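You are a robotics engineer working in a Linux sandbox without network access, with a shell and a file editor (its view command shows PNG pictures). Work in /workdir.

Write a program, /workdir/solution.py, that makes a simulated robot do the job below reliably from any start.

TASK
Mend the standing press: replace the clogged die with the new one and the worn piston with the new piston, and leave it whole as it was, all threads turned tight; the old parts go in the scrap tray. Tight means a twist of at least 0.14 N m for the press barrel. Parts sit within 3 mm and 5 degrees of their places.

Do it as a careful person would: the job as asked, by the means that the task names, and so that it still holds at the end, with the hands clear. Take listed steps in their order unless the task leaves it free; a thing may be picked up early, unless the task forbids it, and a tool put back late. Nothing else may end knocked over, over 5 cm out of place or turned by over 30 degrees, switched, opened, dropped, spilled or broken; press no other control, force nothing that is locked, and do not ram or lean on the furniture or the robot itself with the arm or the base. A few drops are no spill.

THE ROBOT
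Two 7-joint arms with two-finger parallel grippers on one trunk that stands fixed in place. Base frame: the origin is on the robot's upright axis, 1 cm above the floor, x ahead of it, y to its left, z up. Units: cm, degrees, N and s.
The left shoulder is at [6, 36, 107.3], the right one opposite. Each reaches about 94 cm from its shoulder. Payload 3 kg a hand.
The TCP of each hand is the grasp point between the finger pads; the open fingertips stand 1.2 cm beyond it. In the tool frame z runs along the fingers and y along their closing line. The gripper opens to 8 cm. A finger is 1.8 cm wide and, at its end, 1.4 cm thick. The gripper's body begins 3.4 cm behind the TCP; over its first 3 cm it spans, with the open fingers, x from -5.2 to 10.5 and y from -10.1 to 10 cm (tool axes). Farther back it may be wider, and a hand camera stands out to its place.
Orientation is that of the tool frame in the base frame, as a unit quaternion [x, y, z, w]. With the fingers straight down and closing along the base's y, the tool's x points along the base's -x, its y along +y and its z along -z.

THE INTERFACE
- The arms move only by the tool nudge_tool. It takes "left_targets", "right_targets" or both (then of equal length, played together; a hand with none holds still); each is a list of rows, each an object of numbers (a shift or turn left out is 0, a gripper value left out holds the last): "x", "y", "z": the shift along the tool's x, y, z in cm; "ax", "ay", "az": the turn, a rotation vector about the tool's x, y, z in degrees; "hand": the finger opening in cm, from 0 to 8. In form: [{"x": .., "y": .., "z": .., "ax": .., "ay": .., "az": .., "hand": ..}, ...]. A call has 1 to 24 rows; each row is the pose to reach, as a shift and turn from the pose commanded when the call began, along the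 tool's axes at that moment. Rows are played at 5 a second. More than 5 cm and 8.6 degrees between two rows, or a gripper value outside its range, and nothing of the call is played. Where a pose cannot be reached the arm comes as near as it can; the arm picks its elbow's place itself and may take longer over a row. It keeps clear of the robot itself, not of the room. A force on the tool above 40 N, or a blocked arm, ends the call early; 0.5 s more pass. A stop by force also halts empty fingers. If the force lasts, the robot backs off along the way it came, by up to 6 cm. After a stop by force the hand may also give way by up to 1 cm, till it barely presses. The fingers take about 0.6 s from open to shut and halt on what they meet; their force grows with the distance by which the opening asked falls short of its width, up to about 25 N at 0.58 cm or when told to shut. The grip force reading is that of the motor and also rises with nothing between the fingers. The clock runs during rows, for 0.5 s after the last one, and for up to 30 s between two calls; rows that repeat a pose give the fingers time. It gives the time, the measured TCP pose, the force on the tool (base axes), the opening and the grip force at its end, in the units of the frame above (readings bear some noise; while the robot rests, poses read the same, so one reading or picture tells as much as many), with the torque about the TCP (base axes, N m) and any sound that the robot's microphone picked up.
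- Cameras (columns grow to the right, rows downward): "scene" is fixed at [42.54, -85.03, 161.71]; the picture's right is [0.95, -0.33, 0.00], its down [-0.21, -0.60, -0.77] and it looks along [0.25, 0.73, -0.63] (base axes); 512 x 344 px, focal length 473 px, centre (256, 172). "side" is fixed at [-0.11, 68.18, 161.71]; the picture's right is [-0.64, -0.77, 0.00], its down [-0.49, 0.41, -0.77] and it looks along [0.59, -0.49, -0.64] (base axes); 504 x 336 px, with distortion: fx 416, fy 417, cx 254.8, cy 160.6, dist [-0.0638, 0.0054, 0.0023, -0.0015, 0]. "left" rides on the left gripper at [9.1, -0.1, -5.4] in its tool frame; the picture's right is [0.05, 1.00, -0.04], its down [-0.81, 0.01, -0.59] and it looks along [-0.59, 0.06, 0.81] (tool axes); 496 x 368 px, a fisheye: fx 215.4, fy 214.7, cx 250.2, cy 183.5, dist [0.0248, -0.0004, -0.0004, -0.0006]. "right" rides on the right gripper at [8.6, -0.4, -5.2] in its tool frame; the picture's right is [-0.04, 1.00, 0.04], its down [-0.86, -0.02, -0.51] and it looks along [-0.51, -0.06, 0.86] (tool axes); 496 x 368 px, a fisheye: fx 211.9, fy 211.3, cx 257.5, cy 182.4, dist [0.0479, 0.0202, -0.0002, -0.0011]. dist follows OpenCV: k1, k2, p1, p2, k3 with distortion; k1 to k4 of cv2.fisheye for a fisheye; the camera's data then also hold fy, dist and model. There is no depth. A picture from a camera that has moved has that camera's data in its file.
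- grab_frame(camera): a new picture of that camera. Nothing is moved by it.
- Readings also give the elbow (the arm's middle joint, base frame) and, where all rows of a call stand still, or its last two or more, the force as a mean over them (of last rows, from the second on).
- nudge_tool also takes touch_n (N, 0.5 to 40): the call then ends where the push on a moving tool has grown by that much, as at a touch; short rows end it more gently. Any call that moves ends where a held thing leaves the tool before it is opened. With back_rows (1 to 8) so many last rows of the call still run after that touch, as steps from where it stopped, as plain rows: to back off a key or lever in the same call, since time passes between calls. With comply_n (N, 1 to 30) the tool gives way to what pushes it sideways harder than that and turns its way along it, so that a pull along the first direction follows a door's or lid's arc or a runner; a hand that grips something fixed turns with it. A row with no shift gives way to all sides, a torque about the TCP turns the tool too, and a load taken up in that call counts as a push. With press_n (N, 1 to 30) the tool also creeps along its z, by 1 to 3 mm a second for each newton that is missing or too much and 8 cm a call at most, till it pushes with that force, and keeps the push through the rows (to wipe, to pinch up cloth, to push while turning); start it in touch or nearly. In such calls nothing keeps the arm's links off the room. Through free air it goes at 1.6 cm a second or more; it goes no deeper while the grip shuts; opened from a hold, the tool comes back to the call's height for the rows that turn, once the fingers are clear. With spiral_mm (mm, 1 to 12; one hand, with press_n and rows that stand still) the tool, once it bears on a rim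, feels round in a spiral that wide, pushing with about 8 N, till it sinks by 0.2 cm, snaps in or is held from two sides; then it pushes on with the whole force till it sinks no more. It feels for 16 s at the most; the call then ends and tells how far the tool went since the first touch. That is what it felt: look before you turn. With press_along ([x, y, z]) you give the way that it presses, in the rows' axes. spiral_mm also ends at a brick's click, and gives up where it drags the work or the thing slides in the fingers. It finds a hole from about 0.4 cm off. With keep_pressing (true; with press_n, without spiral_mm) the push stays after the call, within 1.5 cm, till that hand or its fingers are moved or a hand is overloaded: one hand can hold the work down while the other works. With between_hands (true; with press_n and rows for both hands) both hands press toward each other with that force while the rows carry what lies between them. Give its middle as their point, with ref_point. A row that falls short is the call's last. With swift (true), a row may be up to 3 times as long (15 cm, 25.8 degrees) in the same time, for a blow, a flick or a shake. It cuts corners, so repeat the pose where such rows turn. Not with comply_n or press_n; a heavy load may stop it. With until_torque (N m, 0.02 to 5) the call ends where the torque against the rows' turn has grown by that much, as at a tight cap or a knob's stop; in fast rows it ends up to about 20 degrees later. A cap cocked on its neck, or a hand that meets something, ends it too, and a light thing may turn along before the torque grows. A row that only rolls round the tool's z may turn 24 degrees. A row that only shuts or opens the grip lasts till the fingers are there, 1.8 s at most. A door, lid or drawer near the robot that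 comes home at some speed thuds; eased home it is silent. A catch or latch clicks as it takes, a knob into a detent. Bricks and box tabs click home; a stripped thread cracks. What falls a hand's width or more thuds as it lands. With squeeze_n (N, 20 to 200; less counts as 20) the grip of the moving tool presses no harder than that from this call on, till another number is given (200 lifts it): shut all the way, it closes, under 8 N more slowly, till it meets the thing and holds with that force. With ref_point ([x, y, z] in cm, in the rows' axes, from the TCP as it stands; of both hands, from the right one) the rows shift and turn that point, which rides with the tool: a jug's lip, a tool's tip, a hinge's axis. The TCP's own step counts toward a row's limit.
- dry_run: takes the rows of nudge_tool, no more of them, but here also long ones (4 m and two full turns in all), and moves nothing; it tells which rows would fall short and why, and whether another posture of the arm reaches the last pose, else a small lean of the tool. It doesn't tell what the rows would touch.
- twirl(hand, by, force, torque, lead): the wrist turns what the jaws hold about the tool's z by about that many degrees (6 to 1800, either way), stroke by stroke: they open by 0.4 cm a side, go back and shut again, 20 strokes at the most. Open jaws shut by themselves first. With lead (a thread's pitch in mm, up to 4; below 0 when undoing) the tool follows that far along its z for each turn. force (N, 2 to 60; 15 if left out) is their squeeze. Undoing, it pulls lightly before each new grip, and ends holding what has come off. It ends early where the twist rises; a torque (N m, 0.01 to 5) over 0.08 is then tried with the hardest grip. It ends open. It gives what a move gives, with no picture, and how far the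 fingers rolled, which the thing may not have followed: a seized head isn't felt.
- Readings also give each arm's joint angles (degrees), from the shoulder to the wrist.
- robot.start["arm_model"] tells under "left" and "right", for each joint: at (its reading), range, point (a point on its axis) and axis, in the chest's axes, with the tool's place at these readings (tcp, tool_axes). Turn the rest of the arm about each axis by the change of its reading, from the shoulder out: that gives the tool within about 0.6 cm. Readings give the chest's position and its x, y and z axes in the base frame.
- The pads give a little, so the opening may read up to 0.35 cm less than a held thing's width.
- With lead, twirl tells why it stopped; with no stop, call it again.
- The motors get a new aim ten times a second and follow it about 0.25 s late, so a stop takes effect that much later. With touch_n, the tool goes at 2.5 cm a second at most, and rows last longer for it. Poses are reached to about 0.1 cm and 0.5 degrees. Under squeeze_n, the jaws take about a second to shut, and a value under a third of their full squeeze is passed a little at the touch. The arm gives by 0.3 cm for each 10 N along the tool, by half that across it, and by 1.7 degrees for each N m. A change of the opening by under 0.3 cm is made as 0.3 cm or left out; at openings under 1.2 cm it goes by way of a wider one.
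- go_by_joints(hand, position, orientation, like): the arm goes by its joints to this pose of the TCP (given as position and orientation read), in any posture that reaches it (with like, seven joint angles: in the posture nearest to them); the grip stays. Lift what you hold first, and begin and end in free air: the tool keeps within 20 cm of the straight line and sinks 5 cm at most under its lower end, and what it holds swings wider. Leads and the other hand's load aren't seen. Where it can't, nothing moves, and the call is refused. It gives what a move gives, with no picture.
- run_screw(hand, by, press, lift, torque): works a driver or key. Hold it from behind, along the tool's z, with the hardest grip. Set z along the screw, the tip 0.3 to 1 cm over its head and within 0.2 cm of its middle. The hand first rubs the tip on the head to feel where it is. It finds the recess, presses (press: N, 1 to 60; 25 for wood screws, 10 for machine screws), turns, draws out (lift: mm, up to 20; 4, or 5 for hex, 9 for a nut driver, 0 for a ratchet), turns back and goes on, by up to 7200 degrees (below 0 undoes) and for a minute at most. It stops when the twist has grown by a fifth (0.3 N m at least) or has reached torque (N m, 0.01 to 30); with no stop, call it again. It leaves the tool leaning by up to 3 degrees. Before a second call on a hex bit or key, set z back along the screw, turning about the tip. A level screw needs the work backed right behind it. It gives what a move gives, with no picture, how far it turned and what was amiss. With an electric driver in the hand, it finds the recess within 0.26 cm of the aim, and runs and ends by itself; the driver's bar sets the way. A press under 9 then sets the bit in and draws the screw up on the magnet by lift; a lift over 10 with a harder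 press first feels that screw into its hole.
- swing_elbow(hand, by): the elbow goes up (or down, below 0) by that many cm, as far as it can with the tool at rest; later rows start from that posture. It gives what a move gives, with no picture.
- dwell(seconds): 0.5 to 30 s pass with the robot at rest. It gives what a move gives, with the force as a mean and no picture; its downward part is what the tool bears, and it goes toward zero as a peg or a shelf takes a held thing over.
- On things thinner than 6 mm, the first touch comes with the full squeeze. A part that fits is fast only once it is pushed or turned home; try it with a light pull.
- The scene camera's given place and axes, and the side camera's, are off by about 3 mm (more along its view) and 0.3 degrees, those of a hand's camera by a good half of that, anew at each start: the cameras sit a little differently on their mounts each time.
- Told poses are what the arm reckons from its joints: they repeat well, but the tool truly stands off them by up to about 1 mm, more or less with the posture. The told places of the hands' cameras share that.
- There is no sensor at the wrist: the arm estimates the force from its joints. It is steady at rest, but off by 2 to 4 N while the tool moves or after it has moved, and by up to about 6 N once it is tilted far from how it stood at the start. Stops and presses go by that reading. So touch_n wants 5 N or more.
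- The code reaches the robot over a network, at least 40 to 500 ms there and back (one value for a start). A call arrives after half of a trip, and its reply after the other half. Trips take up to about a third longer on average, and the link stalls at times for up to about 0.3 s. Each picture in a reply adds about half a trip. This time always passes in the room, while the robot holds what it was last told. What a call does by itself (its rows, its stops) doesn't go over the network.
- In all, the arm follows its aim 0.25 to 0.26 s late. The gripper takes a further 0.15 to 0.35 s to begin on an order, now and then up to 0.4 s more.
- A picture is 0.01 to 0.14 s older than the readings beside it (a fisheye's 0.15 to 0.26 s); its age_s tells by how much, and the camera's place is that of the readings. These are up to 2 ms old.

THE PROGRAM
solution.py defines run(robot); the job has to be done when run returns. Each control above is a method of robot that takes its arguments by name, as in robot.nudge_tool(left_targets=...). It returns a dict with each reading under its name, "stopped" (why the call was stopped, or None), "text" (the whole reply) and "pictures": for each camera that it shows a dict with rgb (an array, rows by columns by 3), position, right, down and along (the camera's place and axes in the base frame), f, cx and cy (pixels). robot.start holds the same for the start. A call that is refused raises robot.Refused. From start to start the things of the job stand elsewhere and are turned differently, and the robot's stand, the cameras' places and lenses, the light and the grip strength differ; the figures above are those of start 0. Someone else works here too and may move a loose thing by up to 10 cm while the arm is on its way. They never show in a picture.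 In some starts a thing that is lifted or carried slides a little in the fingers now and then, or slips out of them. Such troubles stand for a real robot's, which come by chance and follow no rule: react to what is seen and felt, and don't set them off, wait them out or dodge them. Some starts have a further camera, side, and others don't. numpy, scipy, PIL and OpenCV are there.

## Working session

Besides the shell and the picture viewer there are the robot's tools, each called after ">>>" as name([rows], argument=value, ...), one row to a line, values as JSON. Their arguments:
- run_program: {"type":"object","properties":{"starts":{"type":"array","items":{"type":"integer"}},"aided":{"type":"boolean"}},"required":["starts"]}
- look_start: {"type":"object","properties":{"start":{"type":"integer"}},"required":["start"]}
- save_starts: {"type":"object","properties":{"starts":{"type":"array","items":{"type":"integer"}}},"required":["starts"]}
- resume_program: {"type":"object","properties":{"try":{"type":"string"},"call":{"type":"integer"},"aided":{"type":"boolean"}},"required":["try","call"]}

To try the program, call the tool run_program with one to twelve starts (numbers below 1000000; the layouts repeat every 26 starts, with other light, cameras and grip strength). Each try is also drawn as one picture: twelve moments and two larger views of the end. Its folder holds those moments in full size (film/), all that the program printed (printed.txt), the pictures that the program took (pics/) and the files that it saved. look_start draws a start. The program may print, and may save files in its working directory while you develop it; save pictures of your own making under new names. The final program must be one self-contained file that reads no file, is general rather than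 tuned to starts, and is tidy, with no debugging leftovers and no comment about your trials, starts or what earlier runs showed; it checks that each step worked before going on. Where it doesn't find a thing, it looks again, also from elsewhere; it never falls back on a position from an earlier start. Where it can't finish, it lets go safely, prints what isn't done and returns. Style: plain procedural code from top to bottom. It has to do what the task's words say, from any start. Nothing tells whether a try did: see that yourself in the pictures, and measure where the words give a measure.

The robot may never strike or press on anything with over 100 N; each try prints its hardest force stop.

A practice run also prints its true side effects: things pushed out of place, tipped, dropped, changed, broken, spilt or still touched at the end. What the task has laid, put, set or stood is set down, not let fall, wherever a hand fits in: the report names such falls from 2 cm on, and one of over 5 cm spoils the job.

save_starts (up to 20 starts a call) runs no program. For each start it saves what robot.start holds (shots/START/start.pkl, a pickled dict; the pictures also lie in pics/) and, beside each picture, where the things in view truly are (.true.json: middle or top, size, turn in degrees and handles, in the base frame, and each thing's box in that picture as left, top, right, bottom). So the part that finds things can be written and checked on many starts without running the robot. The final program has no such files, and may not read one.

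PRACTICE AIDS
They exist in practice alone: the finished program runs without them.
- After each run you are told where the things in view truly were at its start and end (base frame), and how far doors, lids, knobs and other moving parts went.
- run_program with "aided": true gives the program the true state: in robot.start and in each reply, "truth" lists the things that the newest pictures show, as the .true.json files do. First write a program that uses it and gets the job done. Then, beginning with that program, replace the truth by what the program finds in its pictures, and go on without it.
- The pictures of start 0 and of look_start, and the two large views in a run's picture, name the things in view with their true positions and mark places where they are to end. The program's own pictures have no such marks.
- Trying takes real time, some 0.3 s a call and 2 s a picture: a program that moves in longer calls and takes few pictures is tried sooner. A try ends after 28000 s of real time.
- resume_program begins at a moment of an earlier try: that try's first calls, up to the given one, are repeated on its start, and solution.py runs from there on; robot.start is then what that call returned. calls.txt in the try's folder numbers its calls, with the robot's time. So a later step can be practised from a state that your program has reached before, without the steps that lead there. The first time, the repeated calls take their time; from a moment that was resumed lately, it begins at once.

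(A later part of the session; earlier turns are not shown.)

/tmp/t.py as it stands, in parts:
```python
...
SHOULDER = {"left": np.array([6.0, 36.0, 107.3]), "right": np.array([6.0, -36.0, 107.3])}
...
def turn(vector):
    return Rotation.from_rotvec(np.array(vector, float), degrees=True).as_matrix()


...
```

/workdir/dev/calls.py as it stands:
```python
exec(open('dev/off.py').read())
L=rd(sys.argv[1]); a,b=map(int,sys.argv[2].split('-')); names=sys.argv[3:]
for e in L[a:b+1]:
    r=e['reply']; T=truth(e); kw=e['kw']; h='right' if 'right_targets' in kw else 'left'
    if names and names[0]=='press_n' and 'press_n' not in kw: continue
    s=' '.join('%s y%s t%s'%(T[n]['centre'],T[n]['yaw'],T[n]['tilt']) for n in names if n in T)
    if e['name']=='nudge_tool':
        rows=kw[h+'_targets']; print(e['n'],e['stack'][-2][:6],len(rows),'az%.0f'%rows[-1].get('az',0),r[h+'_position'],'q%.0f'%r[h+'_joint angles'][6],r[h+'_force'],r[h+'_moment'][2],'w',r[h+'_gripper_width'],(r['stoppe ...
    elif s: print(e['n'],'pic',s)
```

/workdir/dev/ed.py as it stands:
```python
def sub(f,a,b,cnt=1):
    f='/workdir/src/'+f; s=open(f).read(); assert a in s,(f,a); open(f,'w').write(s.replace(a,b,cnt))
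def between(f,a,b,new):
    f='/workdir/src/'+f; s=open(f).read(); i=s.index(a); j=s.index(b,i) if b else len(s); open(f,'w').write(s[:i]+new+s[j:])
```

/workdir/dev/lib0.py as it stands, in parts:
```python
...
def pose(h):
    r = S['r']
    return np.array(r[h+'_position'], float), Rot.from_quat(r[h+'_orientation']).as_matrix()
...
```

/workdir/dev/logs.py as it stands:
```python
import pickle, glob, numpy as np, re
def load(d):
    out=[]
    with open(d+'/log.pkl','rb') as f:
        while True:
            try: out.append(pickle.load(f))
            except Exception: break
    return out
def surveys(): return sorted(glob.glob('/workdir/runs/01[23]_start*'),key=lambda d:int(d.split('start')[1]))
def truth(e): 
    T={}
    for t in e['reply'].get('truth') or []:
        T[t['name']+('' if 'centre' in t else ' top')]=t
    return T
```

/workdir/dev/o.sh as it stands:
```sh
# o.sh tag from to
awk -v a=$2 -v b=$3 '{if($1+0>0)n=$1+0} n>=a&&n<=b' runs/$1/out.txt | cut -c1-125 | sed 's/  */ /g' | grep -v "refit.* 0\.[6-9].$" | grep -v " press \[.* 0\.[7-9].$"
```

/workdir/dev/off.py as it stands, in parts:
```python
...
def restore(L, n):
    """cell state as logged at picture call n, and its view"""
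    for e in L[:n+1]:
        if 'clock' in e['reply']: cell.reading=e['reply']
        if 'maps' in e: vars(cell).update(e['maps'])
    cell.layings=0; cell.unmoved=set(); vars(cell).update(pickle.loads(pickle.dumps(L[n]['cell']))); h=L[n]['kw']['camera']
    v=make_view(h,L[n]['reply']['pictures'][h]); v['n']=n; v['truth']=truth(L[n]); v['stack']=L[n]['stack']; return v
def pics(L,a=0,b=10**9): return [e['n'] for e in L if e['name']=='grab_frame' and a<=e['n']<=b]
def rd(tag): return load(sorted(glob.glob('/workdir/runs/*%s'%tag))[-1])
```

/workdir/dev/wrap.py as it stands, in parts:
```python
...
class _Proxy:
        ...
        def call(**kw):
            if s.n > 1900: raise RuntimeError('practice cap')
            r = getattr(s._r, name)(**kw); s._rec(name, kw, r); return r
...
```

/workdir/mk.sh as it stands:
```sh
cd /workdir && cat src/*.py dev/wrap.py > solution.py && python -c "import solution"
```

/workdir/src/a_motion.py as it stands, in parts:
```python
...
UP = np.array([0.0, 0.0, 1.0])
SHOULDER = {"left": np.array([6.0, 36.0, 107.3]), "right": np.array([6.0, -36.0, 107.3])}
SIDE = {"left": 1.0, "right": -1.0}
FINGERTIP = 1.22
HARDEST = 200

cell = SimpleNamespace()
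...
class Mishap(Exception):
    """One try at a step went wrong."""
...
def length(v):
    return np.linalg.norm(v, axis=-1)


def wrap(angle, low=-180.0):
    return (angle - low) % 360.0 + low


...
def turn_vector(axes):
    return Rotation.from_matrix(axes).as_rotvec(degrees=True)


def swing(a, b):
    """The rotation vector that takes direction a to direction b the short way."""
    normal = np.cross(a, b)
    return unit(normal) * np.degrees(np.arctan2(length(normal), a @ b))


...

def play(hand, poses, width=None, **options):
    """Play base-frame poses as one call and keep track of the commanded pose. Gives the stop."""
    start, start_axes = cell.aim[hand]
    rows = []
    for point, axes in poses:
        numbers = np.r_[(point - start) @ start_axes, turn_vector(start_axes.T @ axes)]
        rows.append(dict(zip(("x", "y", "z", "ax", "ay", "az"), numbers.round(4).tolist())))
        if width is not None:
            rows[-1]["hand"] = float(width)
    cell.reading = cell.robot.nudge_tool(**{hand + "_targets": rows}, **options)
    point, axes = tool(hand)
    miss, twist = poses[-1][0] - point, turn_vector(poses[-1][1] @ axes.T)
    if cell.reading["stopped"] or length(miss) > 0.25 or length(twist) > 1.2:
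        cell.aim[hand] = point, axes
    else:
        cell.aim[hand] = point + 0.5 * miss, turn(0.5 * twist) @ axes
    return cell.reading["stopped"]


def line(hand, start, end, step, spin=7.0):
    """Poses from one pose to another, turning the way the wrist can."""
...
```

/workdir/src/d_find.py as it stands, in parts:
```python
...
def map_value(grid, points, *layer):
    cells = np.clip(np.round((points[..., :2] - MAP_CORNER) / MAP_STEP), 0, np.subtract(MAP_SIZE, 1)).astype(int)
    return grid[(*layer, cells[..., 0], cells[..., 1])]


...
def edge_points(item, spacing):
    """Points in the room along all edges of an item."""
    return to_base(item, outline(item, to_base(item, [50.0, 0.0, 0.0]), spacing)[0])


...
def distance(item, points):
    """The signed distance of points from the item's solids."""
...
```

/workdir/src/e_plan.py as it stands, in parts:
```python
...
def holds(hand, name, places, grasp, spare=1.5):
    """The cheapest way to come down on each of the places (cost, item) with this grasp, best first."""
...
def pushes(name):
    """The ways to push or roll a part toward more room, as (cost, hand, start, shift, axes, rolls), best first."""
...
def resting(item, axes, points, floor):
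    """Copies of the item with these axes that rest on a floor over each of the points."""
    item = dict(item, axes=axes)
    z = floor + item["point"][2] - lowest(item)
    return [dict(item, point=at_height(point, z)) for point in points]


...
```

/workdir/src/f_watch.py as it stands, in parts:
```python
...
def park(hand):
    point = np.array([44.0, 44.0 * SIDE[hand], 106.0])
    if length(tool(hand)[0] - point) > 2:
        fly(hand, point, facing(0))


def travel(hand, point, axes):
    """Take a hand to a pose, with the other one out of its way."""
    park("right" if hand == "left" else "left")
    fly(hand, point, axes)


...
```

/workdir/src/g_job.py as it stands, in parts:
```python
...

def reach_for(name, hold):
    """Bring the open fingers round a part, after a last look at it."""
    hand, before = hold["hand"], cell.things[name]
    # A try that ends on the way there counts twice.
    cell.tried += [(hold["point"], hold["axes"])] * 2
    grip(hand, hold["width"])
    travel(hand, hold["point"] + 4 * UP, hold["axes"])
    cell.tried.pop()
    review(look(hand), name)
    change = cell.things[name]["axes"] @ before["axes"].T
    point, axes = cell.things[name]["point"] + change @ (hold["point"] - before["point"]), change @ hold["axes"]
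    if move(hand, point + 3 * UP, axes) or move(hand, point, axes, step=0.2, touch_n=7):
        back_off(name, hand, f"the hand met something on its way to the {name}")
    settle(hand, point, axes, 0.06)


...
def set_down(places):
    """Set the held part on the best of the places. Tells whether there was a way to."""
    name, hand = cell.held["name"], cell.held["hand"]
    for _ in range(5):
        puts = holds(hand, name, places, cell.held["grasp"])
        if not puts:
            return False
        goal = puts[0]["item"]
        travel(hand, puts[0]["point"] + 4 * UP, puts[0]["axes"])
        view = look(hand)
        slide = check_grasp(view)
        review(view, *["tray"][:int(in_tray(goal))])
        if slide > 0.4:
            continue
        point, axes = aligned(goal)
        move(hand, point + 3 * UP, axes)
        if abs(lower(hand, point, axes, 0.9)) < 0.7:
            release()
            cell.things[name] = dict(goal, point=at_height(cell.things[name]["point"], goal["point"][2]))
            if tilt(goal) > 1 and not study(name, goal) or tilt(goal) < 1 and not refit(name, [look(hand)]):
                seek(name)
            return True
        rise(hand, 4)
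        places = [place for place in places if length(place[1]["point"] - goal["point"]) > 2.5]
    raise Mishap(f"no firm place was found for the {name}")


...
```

```bash
cd /workdir && sh dev/o.sh 026_start254 0 420 | cut -c1-200 | grep -n -i -E "new die|install|grasp|lower" | head -50; python dev/calls.py 026_start254 314-326 | cut -c1-200
```

```text
3:35 lower left -> 0.40
4:37 lower left -> 0.01
10:54 locate new die -> [72.01 39.59 74.44] t29 0.80
13:85 locate new die -> [72.01 39.63 74.58] t32 0.84
17:95 grasp [-4.03 -0. 0.72] p0.1 w3.10
19:100 check_grasp -> 0.00
20:100 grasp [-4.03 -0. 0.72] p0.1 w3.10
21:103 lower left -> 0.03
25:119 grasp [0.53 0. 3.4 ] p10.2 w3.02
27:124 check_grasp -> 0.00
28:124 grasp [0.53 0. 3.4 ] p10.2 w3.02
29:127 lower left -> -0.04
38:247 grasp [-0. 0. 3.51] p-0.1 w3.20
41:256 check_grasp -> 0.00
42:256 grasp [-0. 0. 3.51] p-0.1 w3.20
43:259 lower left -> -0.04
48:275 grasp [ 0.02 -0. 1.1 ] p-0.1 w3.02
50:281 check_grasp -> 0.00
51:281 grasp [ 0.02 -0. 1.1 ] p-0.1 w3.02
52:284 lower left -> 0.09
54:299 grasp [-0.06 -0. 1.09] p0.3 w3.02
56:305 check_grasp -> 0.06
57:305 grasp [-0.06 -0. 1.09] p0.3 w3.02
58:308 lower right -> -0.09
60:318 == install new die t525
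61:318 == put_aside new die t525
62:318 == pick new die left lean32 c5.7 t525
63:install new die: the hand met something on its way to the new die
64:328 == seek new die t543
65:342 locate new die -> [72. 39.59 74.46] t28 0.83
66:356 locate new die -> [72.02 39.63 74.56] t29 0.85
67:357 == install new die t590
68:357 == put_aside new die t590
69:357 == pick new die left lean15 c6.0 t590
70:368 grasp [ 0.1 -0. 1.01] p20.0 w3.02
72:374 check_grasp -> 0.00
73:374 grasp [ 0.1 -0. 1.01] p20.0 w3.02
74:377 lower left -> 0.16
75:383 == pick new die left lean0 c0.6 t638
76:394 grasp [-0.01 0. 1.11] p0.0 w3.02
77:396 == mate new die t654
78:400 check_grasp -> 0.00
79:400 grasp [-0.01 0. 1.11] p0.0 w3.02
81:407 lower left -> -0.49
82:408 lower left -> -0.07
83:417 lower left -> -0.04
86:419 == install barrel t689
314 views_ 2 az0 [74.93, -13.85, 79.25] q47 [-0.7, -1.9, -3.0] -0.13 w 7.99  
315 move 8 az50 [74.91, -13.94, 86.15] q94 [-1.2, -0.1, -1.0] 0.0 w 7.99  
318 reach_ 2 az0 [44.0, 43.89, 106.15] q-6 [-1.2, -0.7, -0.7] -0.05 w 5.33  
319 move 5 az-0 [74.87, -13.89, 100.2] q96 [1.4, -0.9, -1.2] -0.01 w 7.99  
320 move 15 az-90 [43.92, -44.0, 105.99] q11 [1.4, -1.2, -0.4] 0.1 w 7.99  
321 move 10 az5 [72.57, 39.72, 100.28] q-11 [0.7, 0.6, -0.8] -0.25 w 5.33  
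322 move 7 az0 [72.61, 39.81, 79.6] q-13 [-0.1, -0.6, -1.2] -0.34 w 5.33  
325 move 1 az1 [72.6, 39.8, 78.57] q-14 [1.0, 0.7, 0.2] -0.15 w 5.33  
326 move 16 az-0 [72.64, 39.82, 77.9] q-14 [-1.4, 0.1, 1.1] -0.23 w 5.33 ped in row 5 
```

```bash
cd /workdir && python - <<'E'
exec(open('/workdir/dev/ed.py').read())
sub('a_motion.py','''def play(hand, poses, width=None, **options):
    """Play base-frame poses as one call and keep track of the commanded pose. Gives the stop."""
    start, start_axes = cell.aim[hand]
    rows = []
    for point, axes in poses:
        numbers = np.r_[(point - start) @ start_axes, turn_vector(start_axes.T @ axes)]
        rows.append(dict(zip(("x", "y", "z", "ax", "ay", "az"), numbers.round(4).tolist())))
        if width is not None:
            rows[-1]["hand"] = float(width)
    cell.reading = cell.robot.nudge_tool(**{hand + "_targets": rows}, **options)
''','''def targets(hand, poses):
    """Base-frame poses as the rows of one call."""
    start, start_axes = cell.aim[hand]
    rows = [np.r_[(point - start) @ start_axes, turn_vector(start_axes.T @ axes)] for point, axes in poses]
    return {hand + "_targets": [dict(zip(("x", "y", "z", "ax", "ay", "az"), row.round(4).tolist())) for row in rows]}


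def play(hand, poses, **options):
    """Play base-frame poses as one call and keep track of the commanded pose. Gives the stop."""
    cell.reading = cell.robot.nudge_tool(**targets(hand, poses), **options)
''')
E
grep -n "width=" src/*.py; grep -n "play(" src/*.py dev/wrap.py dev/drop*.py; grep -n "targets" src/*.py; cat dev/wrap.py
```

```text
src/e_plan.py:114:    return [dict(cost=costs[k], hand=hand, point=points[k], axes=axes[k], width=width, grasp=grasp,
src/a_motion.py:107:def play(hand, poses, **options):
src/a_motion.py:135:        stop = play(hand, poses[:24], **options)
src/a_motion.py:148:        play(hand, [(point, axes)])
src/g_job.py:339:            play(hand, [(cell.aim[hand][0] + 0.8 * error, cell.aim[hand][1])])
src/a_motion.py:100:def targets(hand, poses):
src/a_motion.py:104:    return {hand + "_targets": [dict(zip(("x", "y", "z", "ax", "ay", "az"), row.round(4).tolist())) for row in rows]}
src/a_motion.py:109:    cell.reading = cell.robot.nudge_tool(**targets(hand, poses), **options)
src/a_motion.py:153:    cell.reading = cell.robot.nudge_tool(**{hand + "_targets": [{"hand": float(width)}] * 2}, squeeze_n=squeeze)
src/c_fit.py:62:        for view, owner, own, targets, normals, _ in matches:
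src/c_fit.py:64:            rows.append(((project(view, points) - targets) * normals).sum(1))
src/f_watch.py:110:def review(view, *targets):
src/f_watch.py:111:    """Check in a view that the targets and the things round them are still in their places."""
src/f_watch.py:112:    targets, missing = ["stand" if name in cell.mounted else name for name in targets], set()
src/f_watch.py:114:        if name not in (*cell.mounted, carried(view["hand"])) and (name in targets or shows(view, name)):
src/f_watch.py:118:            if name not in targets:
src/g_job.py:217:    cell.reading = cell.robot.nudge_tool(**{hand + "_targets": rows}, **options)

# ---- development logging (not part of the final program)
import pickle as _pk, time as _time, traceback as _tb, sys as _sys, copy as _copy, functools as _ft
np.set_printoptions(precision=2, suppress=True, linewidth=200)
class _Proxy:
    def __init__(s, robot):
        s._r = robot; s.start = robot.start; s.Refused = robot.Refused; s.n = 0; s.maps = None
        s.f = open('log.pkl', 'wb'); s.T = {}; s.t0 = _time.time(); s._rec('start', {}, robot.start)
    def _rec(s, name, kw, r):
        for t in r.get('truth') or []:
            if 'centre' in t: s.T[t['name']] = t
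            elif 'top' in t: s.T[t['name'] + ' top'] = t
        stack = [f.name for f in _tb.extract_stack() if not f.name.startswith(('_', '<'))]
        stack = stack[stack.index('persevere') + 1:-1] if 'persevere' in stack else []
        e = dict(n=s.n, name=name, kw=kw, reply=dict(r), stack=stack, real=_time.time() - s.t0, cpu=_time.process_time())
        if name == 'grab_frame':
            e['cell'] = {k: v for k, v in vars(cell).items() if k not in ('robot', 'reading', 'bare', 'top', 'clutter', 'in_reach', 'views')}
            if cell.clutter is not s.maps:
                s.maps = cell.clutter; e['maps'] = {k: v for k, v in vars(cell).items() if k in ('bare', 'top', 'clutter', 'in_reach')}
        _pk.dump(e, s.f); s.f.flush(); s.n += 1
        if r.get('sound') or 'sound' in r.get('text', ''): print(s.n - 1, '  SOUND', [l for l in r['text'].split('\n') if 'sound' in l])
        if r.get('stopped') and 'as was asked' not in r['stopped'] and 'amount asked' not in r['stopped']: print(s.n - 1, '  STOP', r['stopped'], stack)
    def __getattr__(s, name):
        def call(**kw):
            if s.n > 1900: raise RuntimeError('practice cap')
            r = getattr(s._r, name)(**kw); s._rec(name, kw, r); return r
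        return call
def _short(x):
    if isinstance(x, dict) and 'solids' in x: return '%s t%.0f' % (x['point'], tilt(x))
    if isinstance(x, dict) and 'cost' in x: return '%s lean%.0f c%.1f' % (x['hand'], length(swing(-UP, x['axes'][:, 2])), x['cost'])
    if isinstance(x, (bool, np.bool_, str)) or x is None: return str(x)
    if isinstance(x, int): return str(x)
    if isinstance(x, (float, np.floating)): return '%.2f' % x
    if isinstance(x, tuple) and len(x) == 3 and np.shape(x[1]) == (3, 3): return '%s p%.1f w%.2f' % (x[0], np.degrees(np.arctan2(-x[1][0, 2], -x[1][2, 2])), x[2])
    if isinstance(x, tuple): return ' '.join(_short(y) for y in x)
    return ''
def _trace(f, before=False):
    @_ft.wraps(f)
    def _g(*a, **k):
        if before: print(PX.n, '==', f.__name__, _short(a), 't%.0f' % cell.reading['clock'])
        r = f(*a, **k)
        if not before: print(PX.n - 1, '  ', f.__name__, ' '.join(x for x in a if isinstance(x, str)), '->', _short(r))
        return r
    return _g
for _n in 'survey shove put_aside scrap unscrew install tighten mate pick seek set_down inspect'.split():
    if _n in globals(): globals()[_n] = _trace(globals()[_n], True)
for _n in 'lower feel locate find_tray check_grasp stroke'.split(): globals()[_n] = _trace(globals()[_n])
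def _grasp_truth(f):
    def _g(*a):
        r = f(*a); h = cell.held; t = PX.T.get({'bar': 'press bar', 'barrel': 'press barrel'}.get(h['name'], h['name'])); p, A = tool(h['hand'])
        print(PX.n - 1, '   grasp', _short(h['grasp']), *(('true', (t['centre'] - p) @ A, t['tilt']) if t else ()))
        return r
    return _g
note_grasp, check_grasp = _grasp_truth(note_grasp), _grasp_truth(check_grasp)
_fit, _judge = fit, judge
def fit(*a, **k):
    r = _fit(*a, **k)
    if _sys._getframe(1).f_code.co_name in ('comes_free',): print(PX.n - 1, '   press', r[0][0]['point'] - cell.things['stand']['point'], '%.2f' % r[1])
    if _sys._getframe(1).f_code.co_name == 'true_up': print(PX.n - 1, '   true_up %.2f' % r[1], cell.trim)
    return r
def judge(name, item, *a, **k):
    r = _judge(name, item, *a, **k)
    if _sys._getframe(1).f_code.co_name in ('refit', 'inspect', 'seated'): print(PX.n - 1, '   refit', name, r[0]['point'] - item['point'], 't%.1f %.2f' % (tilt(r[0]), r[1]))
    return r
_refit_press = refit_press
def refit_press(views):
    a = cell.things['stand']; r = _refit_press(views); b = cell.things['stand']
    print(PX.n - 1, '   stand', r, (b['point'] - a['point'])[:2], '%.1f' % turn_vector(b['axes'] @ a['axes'].T)[2]); return r
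_persevere = persevere
def _p(*a):
    try: return _persevere(*a)
    except Stuck: raise
    except Exception: _tb.print_exc(file=_sys.stdout); raise
persevere = _p
_run = run
def run(robot):
    global PX
    PX = _Proxy(robot); out = _sys.stdout; _sys.stdout = open('out.txt', 'w', buffering=1)
    try: _run(PX)
    except Exception: _tb.print_exc(file=_sys.stdout)
    finally: _sys.stdout.close(); _sys.stdout = out; print(open('out.txt').read().strip().split('\n')[-1][:90], '|', PX.n, 'calls', round(_time.time() - PX.t0), 's')
```

```bash
cd /workdir && python - <<'E'
exec(open('/workdir/dev/ed.py').read())
sub('a_motion.py','def targets(hand, poses):','def call_rows(hand, poses):')
sub('a_motion.py','**targets(hand, poses)','**call_rows(hand, poses)')
sub('g_job.py','''def reach_for(name, hold):
    """Bring the open fingers round a part, after a last look at it."""
    hand, before = hold["hand"], cell.things[name]
''','''def wrist_allows(hold):
    """Try the way to a leaning pose without moving. One that the joints don't allow is ruled out."""
    hand, point, axes = hold["hand"], hold["point"], hold["axes"]
    if length(swing(-UP, axes[:, 2])) < 12:
        return True
    park(OTHER[hand])
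    way = line(hand, cell.aim[hand], (point + 4 * UP, axes), 6.0, 20.0)
    if "fall short" not in cell.robot.dry_run(**call_rows(hand, way))["text"]:
        return True
    cell.tried += [(point, axes)] * 2
    return False


def reach_for(name, hold):
    """Bring the open fingers round a part, after a last look at it."""
    hand, before = hold["hand"], cell.things[name]
    if not wrist_allows(hold):
        raise Mishap(f"the wrist can't get to the {name} that way")
''')
sub('g_job.py','''    for _ in range(5):
        puts = holds(hand, name, places, cell.held["grasp"])
        if not puts:
            return False
''','''    for _ in range(8):
        puts = holds(hand, name, places, cell.held["grasp"])
        if not puts:
            return False
        if not wrist_allows(puts[0]):
            continue
''')
sub('a_motion.py','''SIDE = {"left": 1.0, "right": -1.0}
''','''SIDE = {"left": 1.0, "right": -1.0}
OTHER = {"left": "right", "right": "left"}
''')
sub('f_watch.py','''park("right" if hand == "left" else "left")''','park(OTHER[hand])')
E
sed -i "s/for _n in 'lower feel locate find_tray check_grasp stroke'/for _n in 'lower feel locate find_tray check_grasp stroke'/" dev/wrap.py
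python - <<'E'
s=open('/workdir/dev/wrap.py').read()
s=s.replace("""        if r.get('sound')""","""        if name == 'dry_run' and 'every row' not in r['text']: print(s.n - 1, '  DRY', r['text'])
        if r.get('sound')""",1)
open('/workdir/dev/wrap.py','w').write(s)
E
cat dev/sum.sh dev/o.sh; cat dev/t_up.py
```

```text
for d in runs/$1_start*; do echo "== ${d#*start}: twists $(grep stroke $d/out.txt | awk '$6>0.1{printf "%s@%s ",$6,$1} $5<240&&$6<=0.1{n++} END{printf "false%d",n}') feel $(grep ' feel ' $d/out.txt | awk '{printf "%s ",$NF}') pecks $(awk '/== mate/{if(m)printf "%d ",c; m=1;c=0;on=1} /== (install|inspect|pick|seek|put)|stroke| feel /{on=0} / lower /{if(on)c++} END{printf "%d",c}' $d/out.txt) bumps $(awk '/== /{on=/set_down/} / lower /{if(on&&($5>0.45||$5<-0.45))printf "%s@%s ",$5,$1}' $d/out.txt)"; awk '/^[0-9]/{n=$1;next} !/is mended/{sub(/\(stopped in row [0-9]* \((left|right) hand\):/,"("); print "  ",n,substr($0,1,105)}' $d/out.txt | head -12; grep "SOUND" $d/out.txt | cut -c1-100; done
# o.sh tag from to
awk -v a=$2 -v b=$3 '{if($1+0>0)n=$1+0} n>=a&&n<=b' runs/$1/out.txt | cut -c1-125 | sed 's/  */ /g' | grep -v "refit.* 0\.[6-9].$" | grep -v " press \[.* 0\.[7-9].$"
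# plan sequence to stand a lying piston up:  tag[:seed] ...
exec(open('dev/off.py').read())
import time
def s(h):
    _,roll,tw,_,_=arm_posture(h['hand'],h['point'][None],h['axes'][None])
    return '%s%.0f,%.0f l%.0f r%.0f w%.0f c%.1f'%(h['hand'][0].upper(),*h['point'][:2],length(swing(-UP,h['axes'][:,2])),roll[0],tw[0],holds(h['hand'],name,[(0,h['item'])],h['grasp'],h['width']-h['grasp'][2])[0]['cost'])
name='new piston'
for a in sys.argv[2:]:
    tag,*seed=a.split(':'); L=rd(tag)
    for when in sys.argv[1]:
        P=pics(L)
        n=[n for n in P if L[n]['stack'][0]=='put_aside'][0] if when=='e' else [n for n in P if L[n]['stack'][0]=='tighten'][-1]
        restore(L,n); cell.held=None; cell.tried=[]; t=time.time()
        if seed:
            rng=np.random.default_rng(int(seed[0])+int(tag[-3:])); p0=cell.things[name]['point']
            while True:
                it=resting(cell.things[name],turn(UP*rng.uniform(0,360))@turn([0,87,0]),[p0+np.r_[rng.uniform(-5,5,2),0]],cell.table)[0]; E=edge_points(it,.5)
                if min(distance(o,E).min() for k,o in cell.things.items() if k in('stand','block'))>1 and map_value(cell.clutter,E,1).max()==0: break
            cell.things[name]=it
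        out=[]
        for k in range(4):
            ch=table_places(name); ways=[best_transfer(name,p) for p in ch]
            costs=[w['cost']+(2+2*cell.layings)*r for r,w in enumerate(ways)]
            if np.isinf(min(costs)): out.append('NO WAY %s %s'%(cell.things[name]['point'],cell.things[name]['axes'][:,2])); break
            r=np.argmin(costs); w=ways[r]; cell.layings+=r; put=[h for p in ch for h in holds(w['hand'],name,p,w['grasp'])[:1]][0]
            out.append('[%.0f %.0f] '%tuple(costs)+s(w)+' > '+s(put)); cell.things[name]=put['item']
            if tilt(put['item'])<1: break
        print(tag[-3:],len(out),' | '.join(out[-1:] if len(out)<4 and 'NO' not in out[-1] else out),'%.0fs'%(time.time()-t),flush=True)
```

```bash
cd /workdir && timeout 560 python dev/t_up.py l 026_start238:1 026_start238:2 026_start238:3 026_start238:4 026_start238:5 026_start238:6 026_start238:7 026_start238:8 2>&1 | cut -c1-200
```

```text
238 2 [8 14] L58,-10 l48 r-48 w51 c4.6 > L76,12 l40 r-125 w-23 c3.0 9s
238 2 [8 14] L58,-10 l48 r-48 w51 c4.6 > L76,12 l40 r-125 w-23 c3.0 9s
238 2 [7 14] L58,-11 l48 r-47 w31 c3.5 > L76,12 l40 r-125 w-23 c3.0 9s
238 1 NO WAY [90.99 17.73 74.77] [0.86 0.52 0.05] 4s
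238 2 [8 14] L58,-10 l48 r-48 w51 c4.6 > L76,12 l40 r-125 w-23 c3.0 9s
238 2 [7 14] L58,-11 l48 r-47 w31 c3.5 > L76,12 l40 r-125 w-23 c3.0 9s
238 2 [8 14] L58,-10 l48 r-48 w51 c4.6 > L76,12 l40 r-125 w-23 c3.0 9s
238 1 NO WAY [89.96 15.68 74.77] [-0.19 -0.98  0.05] 4s
```

```bash
cd /workdir && cat > dev/t_far.py <<'E'
exec(open('dev/off.py').read())
import time
name='new piston'
for a in sys.argv[1:]:
    tag,*seed=a.split(':'); L=rd(tag); P=pics(L)
    n=[n for n in P if L[n]['stack'][0]=='tighten'][-1]
    restore(L,n); cell.held=None; cell.tried=[]
    rng=np.random.default_rng(int(seed[0])+int(tag[-3:])); p0=cell.things[name]['point']
    while True:
        it=resting(cell.things[name],turn(UP*rng.uniform(0,360))@turn([0,87,0]),[p0+np.r_[rng.uniform(-5,5,2),0]],cell.table)[0]; E=edge_points(it,.5)
        if min(distance(o,E).min() for k,o in cell.things.items() if k in('stand','block'))>1 and map_value(cell.clutter,E,1).max()==0: break
    cell.things[name]=it
    print(a,it['point'],it['axes'][:,2],'dist',length((it['point']-SHOULDER['left'])[:2]))
    for p in pushes(name)[:4]: print('   ',round(p[0],1),p[1],p[2],p[3],p[4][:,2],p[5])
E
python dev/t_far.py 026_start238:4 026_start238:8
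```

```text
026_start238:4 [90.99 17.73 74.77] [0.86 0.52 0.05] dist 86.93411233748058
026_start238:8 [89.96 15.68 74.77] [-0.19 -0.98  0.05] dist 86.38735108489129
```

```bash
cd /workdir && sh mk.sh && python -c "import ast;ast.parse(open('solution.py').read())" && echo ok
```

```text
ok
```

>>> run_program(starts=[256,249,250,252,253,255,257,258,259,260,261,263])

```text
start 256: the program ran to its end; ended at 1316 s after 774 calls; force stops 0; side effects: none; picture: runs/028_start256/film.png
truly, at the start (base frame, cm): press stand middle [68.5, -7.5, 81.1], turned -91.0 degrees; new die middle [83.9, 20.7, 75.2], turned 136.0 degrees; new piston middle [72.8, 14.1, 74.6], turned 119.0 degrees; press bar middle [68.5, -7.5, 87.5], turned -91.0 degrees; press barrel middle [68.5, -7.5, 81.4], turned -91.0 degrees; worn piston middle [68.5, -7.5, 83.3], turned -91.0 degrees; scrap tray top [82.4, -26.6, 73.7], turned -97.0 degrees; folded red t-shirt middle [78.9, 38.6, 76.4], turned -91.0 degrees; spares block middle [81.5, 16.7, 74.7], turned -73.0 degrees; folded white t-shirt middle [78.6, 38.9, 74.3], turned -94.0 degrees
truly, at the end (base frame, cm): press stand middle [68.6, -7.5, 81.1], turned -92.0 degrees; new die middle [68.6, -7.5, 79.0], turned -62.0 degrees; new piston middle [68.6, -7.4, 83.3], turned 67.0 degrees; press bar middle [68.6, -7.4, 87.5], turned -93.0 degrees; press barrel middle [68.6, -7.5, 81.4], turned -53.0 degrees; clogged die middle [81.7, -29.3, 74.4], turned 120.0 degrees; worn piston middle [79.5, -23.4, 77.2], turned -120.0 degrees; scrap tray top [82.4, -26.6, 73.7], turned -97.0 degrees; square tray middle [71.8, -53.4, 74.7], turned -95.0 degrees
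The press is mended. | 775 calls 1410 s

start 249: the program ran to its end; ended at 1074 s after 577 calls; force stops 0; side effects: none; picture: runs/028_start249/film.png
truly, at the start (base frame, cm): press stand middle [64.6, 6.2, 81.3], turned -83.0 degrees; new die middle [77.2, 28.4, 75.9], turned -10.0 degrees; new piston middle [78.2, 18.3, 77.4], turned -157.0 degrees; press bar middle [64.6, 6.2, 87.3], turned -83.0 degrees; press barrel middle [64.6, 6.2, 81.6], turned -83.0 degrees; worn piston middle [64.6, 6.2, 83.4], turned -83.0 degrees; scrap tray top [72.7, -19.8, 74.6], turned -90.0 degrees; scrap tray middle [72.7, -19.8, 75.6], turned -90.0 degrees; spares block middle [74.0, 28.2, 75.5], turned -89.0 degrees; folded red t-shirt middle [72.6, 47.8, 77.3], turned -91.0 degrees; folded white t-shirt middle [72.3, 48.2, 75.2], turned -94.0 degrees; square tray middle [66.2, -42.9, 75.6], turned -92.0 degrees; metal ring mould middle [75.4, -0.7, 75.1], turned -102.0 degrees; metal ring mould middle [84.9, -33.0, 75.1], turned -174.0 degrees
truly, at the end (base frame, cm): press stand middle [64.8, 6.2, 81.3], turned -84.0 degrees; new die middle [64.8, 6.3, 79.5], turned -13.0 degrees; new piston middle [64.8, 6.3, 83.4], turned -171.0 degrees; press bar middle [64.8, 6.2, 87.3], turned -84.0 degrees; press barrel middle [64.8, 6.2, 81.6], turned -94.0 degrees; clogged die middle [76.3, -19.2, 75.2], turned -120.0 degrees; worn piston middle [69.6, -17.8, 77.8], turned -100.0 degrees; scrap tray top [72.7, -19.8, 74.6], turned -90.0 degrees; square tray middle [66.2, -42.9, 75.6], turned -92.0 degrees; folded red t-shirt middle [72.6, 47.8, 77.3], turned -91.0 degrees; folded white t-shirt middle [72.3, 48.2, 75.2], turned -94.0 degrees
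The press is mended. | 578 calls 1213 s

start 250: the program ran to its end; ended at 865 s after 531 calls; force stops 0; side effects: none; picture: runs/028_start250/film.png
truly, at the start (base frame, cm): press stand middle [63.6, 5.3, 81.0], turned -85.0 degrees; new die middle [70.6, 19.9, 75.3], turned -163.0 degrees; new piston middle [73.5, 29.6, 78.1], turned 119.0 degrees; press bar middle [63.6, 5.3, 87.2], turned -85.0 degrees; press barrel middle [63.6, 5.3, 81.3], turned -85.0 degrees; worn piston middle [63.6, 5.3, 83.1], turned -85.0 degrees; scrap tray top [77.5, -19.6, 73.9], turned -109.0 degrees; spares block middle [73.3, 26.2, 74.8], turned -93.0 degrees; folded red t-shirt middle [70.8, 49.0, 76.6], turned -86.0 degrees; folded white t-shirt middle [70.5, 49.4, 74.5], turned -88.0 degrees
truly, at the end (base frame, cm): press stand middle [63.7, 5.2, 81.0], turned -85.0 degrees; new die middle [63.7, 5.3, 79.0], turned 92.0 degrees; new piston middle [63.7, 5.3, 83.1], turned 104.0 degrees; press bar middle [63.7, 5.2, 87.2], turned -85.0 degrees; press barrel middle [63.7, 5.2, 81.3], turned 21.0 degrees; clogged die middle [80.2, -18.9, 74.5], turned -100.0 degrees; worn piston middle [73.7, -19.5, 77.3], turned -100.0 degrees; scrap tray top [77.5, -19.6, 73.9], turned -109.0 degrees; folded red t-shirt middle [70.8, 49.0, 76.6], turned -86.0 degrees; folded white t-shirt middle [70.5, 49.4, 74.5], turned -88.0 degrees; square tray middle [72.8, -41.9, 74.8], turned -87.0 degrees
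The press is mended. | 532 calls 997 s

start 252: the program ran to its end; ended at 925 s after 556 calls; force stops 0; side effects: none; picture: runs/028_start252/film.png
truly, at the start (base frame, cm): press stand middle [65.4, 9.3, 81.6], turned -76.0 degrees; new die middle [66.6, 28.3, 75.0], turned -172.0 degrees; new piston middle [77.4, 35.7, 78.7], turned -73.0 degrees; press bar middle [65.4, 9.3, 87.5], turned -76.0 degrees; press barrel middle [65.4, 9.3, 81.8], turned -76.0 degrees; worn piston middle [65.4, 9.3, 83.6], turned -76.0 degrees; scrap tray top [80.8, -10.3, 74.7], turned -88.0 degrees; scrap tray middle [80.8, -10.3, 75.7], turned -88.0 degrees; spares block middle [74.5, 35.9, 75.7], turned -83.0 degrees; square tray middle [73.1, -38.1, 75.7], turned -89.0 degrees; folded red t-shirt middle [67.3, 54.9, 77.5], turned -83.0 degrees; folded white t-shirt middle [66.9, 55.2, 75.4], turned -86.0 degrees; metal ring mould middle [89.8, -23.7, 75.4], turned -174.0 degrees; metal ring mould middle [76.7, 7.2, 75.4], turned -94.0 degrees
truly, at the end (base frame, cm): press stand middle [65.6, 9.2, 81.6], turned -76.0 degrees; new die middle [65.7, 9.2, 79.7], turned 122.0 degrees; new piston middle [65.6, 9.1, 83.6], turned -98.0 degrees; press bar middle [65.7, 9.2, 87.5], turned -76.0 degrees; press barrel middle [65.6, 9.2, 81.8], turned 13.0 degrees; clogged die middle [77.7, -10.2, 75.4], turned 50.0 degrees; worn piston middle [82.8, -13.2, 78.0], turned -90.0 degrees; scrap tray top [80.8, -10.3, 74.7], turned -88.0 degrees; folded red t-shirt middle [67.3, 54.9, 77.5], turned -83.0 degrees; folded white t-shirt middle [66.9, 55.2, 75.4], turned -86.0 degrees; square tray middle [73.1, -38.1, 75.7], turned -89.0 degrees; spares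 block middle [74.5, 35.9, 75.7], turned -83.0 degrees
The press is mended. | 557 calls 1076 s

start 253: the program ran to its end; ended at 922 s after 563 calls; force stops 0; side effects: none; picture: runs/028_start253/film.png
truly, at the start (base frame, cm): press stand middle [68.0, 7.1, 82.9], turned -116.0 degrees; new die middle [78.1, 22.9, 76.7], turned 176.0 degrees; new piston middle [84.4, 23.5, 79.7], turned 94.0 degrees; press bar middle [68.0, 7.1, 89.6], turned -116.0 degrees; press barrel middle [68.0, 7.1, 83.2], turned -116.0 degrees; worn piston middle [68.0, 7.1, 85.2], turned -116.0 degrees; scrap tray top [72.0, -19.6, 75.1], turned -95.0 degrees; scrap tray middle [72.0, -19.6, 76.0], turned -95.0 degrees; metal ring mould middle [81.1, -34.1, 75.8], turned 167.0 degrees; square tray middle [61.7, -40.4, 76.0], turned -103.0 degrees; metal ring mould middle [78.6, -0.7, 75.8], turned -112.0 degrees; ring post middle [91.2, -36.6, 81.2], turned -111.0 degrees
truly, at the end (base frame, cm): press stand middle [68.1, 7.1, 82.9], turned -116.0 degrees; new die middle [68.1, 7.1, 80.7], turned -89.0 degrees; new piston middle [68.1, 7.1, 85.2], turned 78.0 degrees; press bar middle [68.1, 7.0, 89.6], turned -116.0 degrees; press barrel middle [68.1, 7.1, 83.1], turned -23.0 degrees; clogged die middle [73.2, -19.0, 75.8], turned -150.0 degrees; worn piston middle [68.5, -15.4, 78.8], turned -130.0 degrees; scrap tray top [72.0, -19.6, 75.1], turned -95.0 degrees; square tray middle [61.7, -40.4, 76.0], turned -103.0 degrees
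The press is mended. | 564 calls 1068 s

start 255: the program ran to its end; ended at 1045 s after 621 calls; force stops 0; side effects: none; picture: runs/028_start255/film.png
truly, at the start (base frame, cm): press stand middle [77.2, 15.3, 80.8], turned -73.0 degrees; new die middle [67.7, 35.7, 75.1], turned -139.0 degrees; new piston middle [76.1, 38.6, 76.7], turned -45.0 degrees; press bar middle [77.2, 15.3, 87.1], turned -73.0 degrees; press barrel middle [77.2, 15.3, 81.1], turned -73.0 degrees; worn piston middle [77.2, 15.3, 83.0], turned -73.0 degrees; scrap tray top [74.2, -10.1, 73.6], turned -74.0 degrees; scrap tray middle [74.2, -10.1, 74.5], turned -74.0 degrees; spares block middle [69.7, 37.6, 74.6], turned -73.0 degrees; metal ring mould middle [76.1, 9.7, 74.3], turned -93.0 degrees; square tray middle [73.1, -33.4, 74.7], turned -84.0 degrees
truly, at the end (base frame, cm): press stand middle [77.4, 15.5, 80.8], turned -75.0 degrees; new die middle [77.4, 15.4, 78.9], turned 115.0 degrees; new piston middle [77.4, 15.5, 83.0], turned -67.0 degrees; press bar middle [77.5, 15.5, 87.2], turned -75.0 degrees; press barrel middle [77.4, 15.5, 81.1], turned 150.0 degrees; clogged die middle [77.6, -9.3, 74.3], turned -121.0 degrees; worn piston middle [70.4, -7.8, 77.1], turned -97.0 degrees; scrap tray top [74.2, -10.1, 73.6], turned -74.0 degrees; folded red t-shirt middle [66.3, 57.3, 76.3], turned -83.0 degrees; folded white t-shirt middle [65.9, 57.6, 74.2], turned -85.0 degrees; spares block middle [69.7, 37.6, 74.6], turned -73.0 degrees; square tray middle [73.1, -33.4, 74.7], turned -84.0 degrees
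The press is mended. | 622 calls 1193 s

start 257: the program ran to its end; ended at 1375 s after 748 calls; force stops 1, the hardest at 40 N; side effects: none; picture: runs/028_start257/film.png
truly, at the start (base frame, cm): press stand middle [59.8, 14.9, 82.1], turned -79.0 degrees; new die middle [72.2, 30.8, 75.8], turned 178.0 degrees; new piston middle [68.4, 27.4, 78.9], turned 122.0 degrees; press bar middle [59.8, 14.9, 89.1], turned -79.0 degrees; press barrel middle [59.8, 14.9, 82.5], turned -79.0 degrees; worn piston middle [59.8, 14.9, 84.5], turned -79.0 degrees; scrap tray top [71.7, -8.1, 74.2], turned -97.0 degrees; scrap tray middle [71.7, -8.1, 75.2], turned -97.0 degrees; spares block middle [69.5, 34.1, 75.3], turned -91.0 degrees; square tray middle [74.7, -35.2, 75.2], turned -80.0 degrees; folded red t-shirt middle [61.6, 54.7, 76.9], turned -79.0 degrees
truly, at the end (base frame, cm): press stand middle [59.8, 15.0, 82.1], turned -79.0 degrees; new die middle [59.8, 15.0, 80.0], turned 119.0 degrees; new piston middle [59.8, 15.0, 84.5], turned 109.0 degrees; press bar middle [59.8, 15.0, 89.1], turned -79.0 degrees; press barrel middle [59.8, 15.0, 82.4], turned 78.0 degrees; clogged die middle [75.3, -8.3, 75.0], turned -120.0 degrees; worn piston middle [68.8, -6.8, 78.0], turned -120.0 degrees; scrap tray top [71.7, -8.1, 74.2], turned -97.0 degrees; folded red t-shirt middle [61.6, 54.7, 76.9], turned -79.0 degrees; folded white t-shirt middle [61.3, 55.1, 74.8], turned -81.0 degrees; spares block middle [69.5, 34.1, 75.3], turned -91.0 degrees; square tray middle [74.7, -35.2, 75.2], turned -80.0 degrees
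The press is mended. | 749 calls 1592 s

start 258: the program ran to its end; ended at 987 s after 605 calls; force stops 0; side effects: none; picture: runs/028_start258/film.png
truly, at the start (base frame, cm): press stand middle [63.8, 5.1, 82.2], turned -93.0 degrees; new die middle [72.1, 26.3, 76.1], turned 26.0 degrees; new piston middle [73.3, 35.0, 77.7], turned -19.0 degrees; press bar middle [63.8, 5.1, 88.9], turned -93.0 degrees; press barrel middle [63.8, 5.1, 82.5], turned -93.0 degrees; worn piston middle [63.8, 5.1, 84.5], turned -93.0 degrees; scrap tray top [76.0, -18.0, 74.4], turned -87.0 degrees; spares block middle [71.7, 26.9, 75.5], turned -47.0 degrees; scrap tray middle [76.0, -18.0, 75.4], turned -87.0 degrees
truly, at the end (base frame, cm): press stand middle [64.1, 5.3, 82.2], turned -94.0 degrees; new die middle [64.1, 5.2, 80.1], turned 41.0 degrees; new piston middle [64.1, 5.3, 84.5], turned -53.0 degrees; press bar middle [64.2, 5.2, 88.9], turned -94.0 degrees; press barrel middle [64.1, 5.3, 82.5], turned -59.0 degrees; clogged die middle [80.3, -17.3, 75.2], turned -129.0 degrees; worn piston middle [72.5, -14.4, 78.1], turned -110.0 degrees; scrap tray top [76.0, -18.0, 74.4], turned -87.0 degrees; folded red t-shirt middle [62.6, 50.2, 77.2], turned -81.0 degrees; folded white t-shirt middle [62.2, 50.5, 75.1], turned -83.0 degrees; square tray middle [72.7, -40.2, 75.5], turned -82.0 degrees; spares block middle [71.7, 26.9, 75.5], turned -47.0 degrees
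The press is mended. | 606 calls 1217 s

start 259: the program ran to its end; ended at 1027 s after 635 calls; force stops 0; side effects: none; picture: runs/028_start259/film.png
truly, at the start (base frame, cm): press stand middle [67.7, 24.7, 82.3], turned -77.0 degrees; new die middle [72.0, 43.1, 76.4], turned 89.0 degrees; new piston middle [65.5, 49.7, 78.0], turned 126.0 degrees; press bar middle [67.7, 24.7, 88.8], turned -77.0 degrees; press barrel middle [67.7, 24.7, 82.7], turned -149.0 degrees; worn piston middle [67.7, 24.7, 84.5], turned -77.0 degrees; scrap tray top [75.2, 1.5, 74.9], turned -91.0 degrees; folded red t-shirt middle [62.0, 69.2, 77.5], turned -75.0 degrees
truly, at the end (base frame, cm): press stand middle [67.8, 24.7, 82.3], turned -81.0 degrees; new die middle [67.8, 24.7, 80.2], turned 138.0 degrees; new piston middle [67.7, 24.7, 84.5], turned 115.0 degrees; press bar middle [67.7, 24.7, 88.8], turned -81.0 degrees; press barrel middle [67.8, 24.7, 82.5], turned 41.0 degrees; clogged die middle [76.8, -0.1, 75.6], turned -75.0 degrees; worn piston middle [72.7, 4.8, 78.4], turned -92.0 degrees; scrap tray top [75.2, 1.5, 74.9], turned -91.0 degrees; folded red t-shirt middle [62.0, 69.2, 77.5], turned -75.0 degrees; spares block middle [72.7, 50.3, 75.9], turned -118.0 degrees; folded white t-shirt middle [61.7, 69.5, 75.5], turned -78.0 degrees
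The press is mended. | 636 calls 1167 s

start 260: the program ran to its end; ended at 1219 s after 629 calls; force stops 0; side effects: none; picture: runs/028_start260/film.png
truly, at the start (base frame, cm): press stand middle [66.0, 9.6, 80.5], turned -87.0 degrees; new die middle [80.2, 30.3, 74.9], turned -109.0 degrees; new piston middle [67.2, 27.4, 76.4], turned -162.0 degrees; press bar middle [66.0, 9.6, 86.7], turned -87.0 degrees; press barrel middle [66.0, 9.6, 80.8], turned -87.0 degrees; worn piston middle [66.0, 9.6, 82.7], turned -87.0 degrees; scrap tray top [71.0, -13.9, 73.5], turned -90.0 degrees; scrap tray middle [71.0, -13.9, 74.6], turned -90.0 degrees; square tray middle [73.0, -36.6, 74.4], turned -85.0 degrees; metal ring mould middle [90.2, -20.0, 74.0], turned -152.0 degrees
truly, at the end (base frame, cm): press stand middle [66.4, 9.7, 80.5], turned -94.0 degrees; new die middle [66.4, 9.7, 78.6], turned -133.0 degrees; new piston middle [66.4, 9.7, 82.7], turned 104.0 degrees; press bar middle [66.4, 9.7, 86.7], turned -94.0 degrees; press barrel middle [66.4, 9.7, 80.8], turned -175.0 degrees; clogged die middle [67.6, -14.3, 74.2], turned -120.0 degrees; worn piston middle [75.1, -11.1, 76.9], turned -100.0 degrees; scrap tray top [71.0, -13.9, 73.5], turned -90.0 degrees; folded red t-shirt middle [68.3, 54.2, 76.2], turned -84.0 degrees; folded white t-shirt middle [68.0, 54.5, 74.1], turned -87.0 degrees; square tray middle [73.0, -36.6, 74.4], turned -85.0 degrees
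The press is mended. | 630 calls 1330 s

start 261: the program ran to its end; ended at 972 s after 560 calls; force stops 0; side effects: none; picture: runs/028_start261/film.png
truly, at the start (base frame, cm): press stand middle [72.2, 3.9, 81.6], turned -110.0 degrees; new die middle [81.9, 26.1, 74.5], turned -169.0 degrees; new piston middle [82.2, 32.2, 77.3], turned -56.0 degrees; press bar middle [72.2, 3.9, 88.1], turned -110.0 degrees; press barrel middle [72.2, 3.9, 81.9], turned -110.0 degrees; worn piston middle [72.2, 3.9, 83.8], turned -110.0 degrees; scrap tray top [71.7, -19.9, 74.1], turned -112.0 degrees; scrap tray middle [71.7, -19.9, 75.1], turned -112.0 degrees; spares block middle [70.6, 27.9, 75.2], turned -84.0 degrees; metal ring mould middle [86.3, -29.7, 74.7], turned 143.0 degrees; metal ring mould middle [78.8, 0.7, 74.7], turned -98.0 degrees
truly, at the end (base frame, cm): press stand middle [72.6, 3.8, 81.6], turned -110.0 degrees; new die middle [72.6, 3.8, 79.5], turned -159.0 degrees; new piston middle [72.6, 3.8, 83.8], turned -85.0 degrees; press bar middle [72.6, 3.8, 88.1], turned -110.0 degrees; press barrel middle [72.6, 3.8, 81.9], turned -42.0 degrees; clogged die middle [68.8, -18.9, 74.8], turned 13.0 degrees; worn piston middle [73.1, -23.5, 77.7], turned -125.0 degrees; scrap tray top [71.7, -19.9, 74.1], turned -112.0 degrees; folded red t-shirt middle [73.2, 49.0, 76.9], turned -88.0 degrees; square tray middle [71.9, -45.1, 75.1], turned -87.0 degrees; folded white t-shirt middle [72.9, 49.3, 74.8], turned -90.0 degrees; spares block middle [70.6, 27.9, 75.2], turned -84.0 degrees
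The press is mended. | 561 calls 1102 s

start 263: the program ran to its end; ended at 1952 s after 1169 calls; force stops 0; side effects: none; picture: runs/028_start263/film.png
truly, at the start (base frame, cm): press stand middle [61.8, 12.0, 82.0], turned -89.0 degrees; new die middle [76.3, 37.9, 76.6], turned -23.0 degrees; new piston middle [69.0, 33.1, 78.1], turned 79.0 degrees; press bar middle [61.8, 12.0, 87.9], turned -89.0 degrees; press barrel middle [61.8, 12.0, 82.3], turned 129.0 degrees; worn piston middle [61.8, 12.0, 84.0], turned -89.0 degrees; scrap tray top [73.9, -9.1, 75.2], turned -89.0 degrees; folded red t-shirt middle [65.9, 56.1, 77.9], turned -82.0 degrees; scrap tray middle [73.9, -9.1, 76.2], turned -89.0 degrees; spares block middle [73.3, 37.1, 76.1], turned -70.0 degrees; folded white t-shirt middle [65.6, 56.5, 75.9], turned -85.0 degrees
truly, at the end (base frame, cm): press stand middle [62.5, 11.8, 82.0], turned -93.0 degrees; new die middle [62.5, 11.8, 80.1], turned -46.0 degrees; new piston middle [62.5, 11.8, 84.0], turned 57.0 degrees; press bar middle [62.6, 11.8, 87.9], turned -93.0 degrees; press barrel middle [62.5, 11.8, 82.2], turned -153.0 degrees; clogged die middle [73.4, -6.2, 75.9], turned -47.0 degrees; worn piston middle [70.8, -11.9, 78.5], turned -110.0 degrees; scrap tray top [73.9, -9.1, 75.2], turned -89.0 degrees; folded red t-shirt middle [65.9, 56.1, 77.9], turned -82.0 degrees; folded white t-shirt middle [65.6, 56.5, 75.9], turned -85.0 degrees; spares block middle [73.3, 37.1, 76.1], turned -70.0 degrees; square tray middle [74.3, -35.5, 76.1], turned -84.0 degrees
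The press is mended. | 1170 calls 2308 s
```

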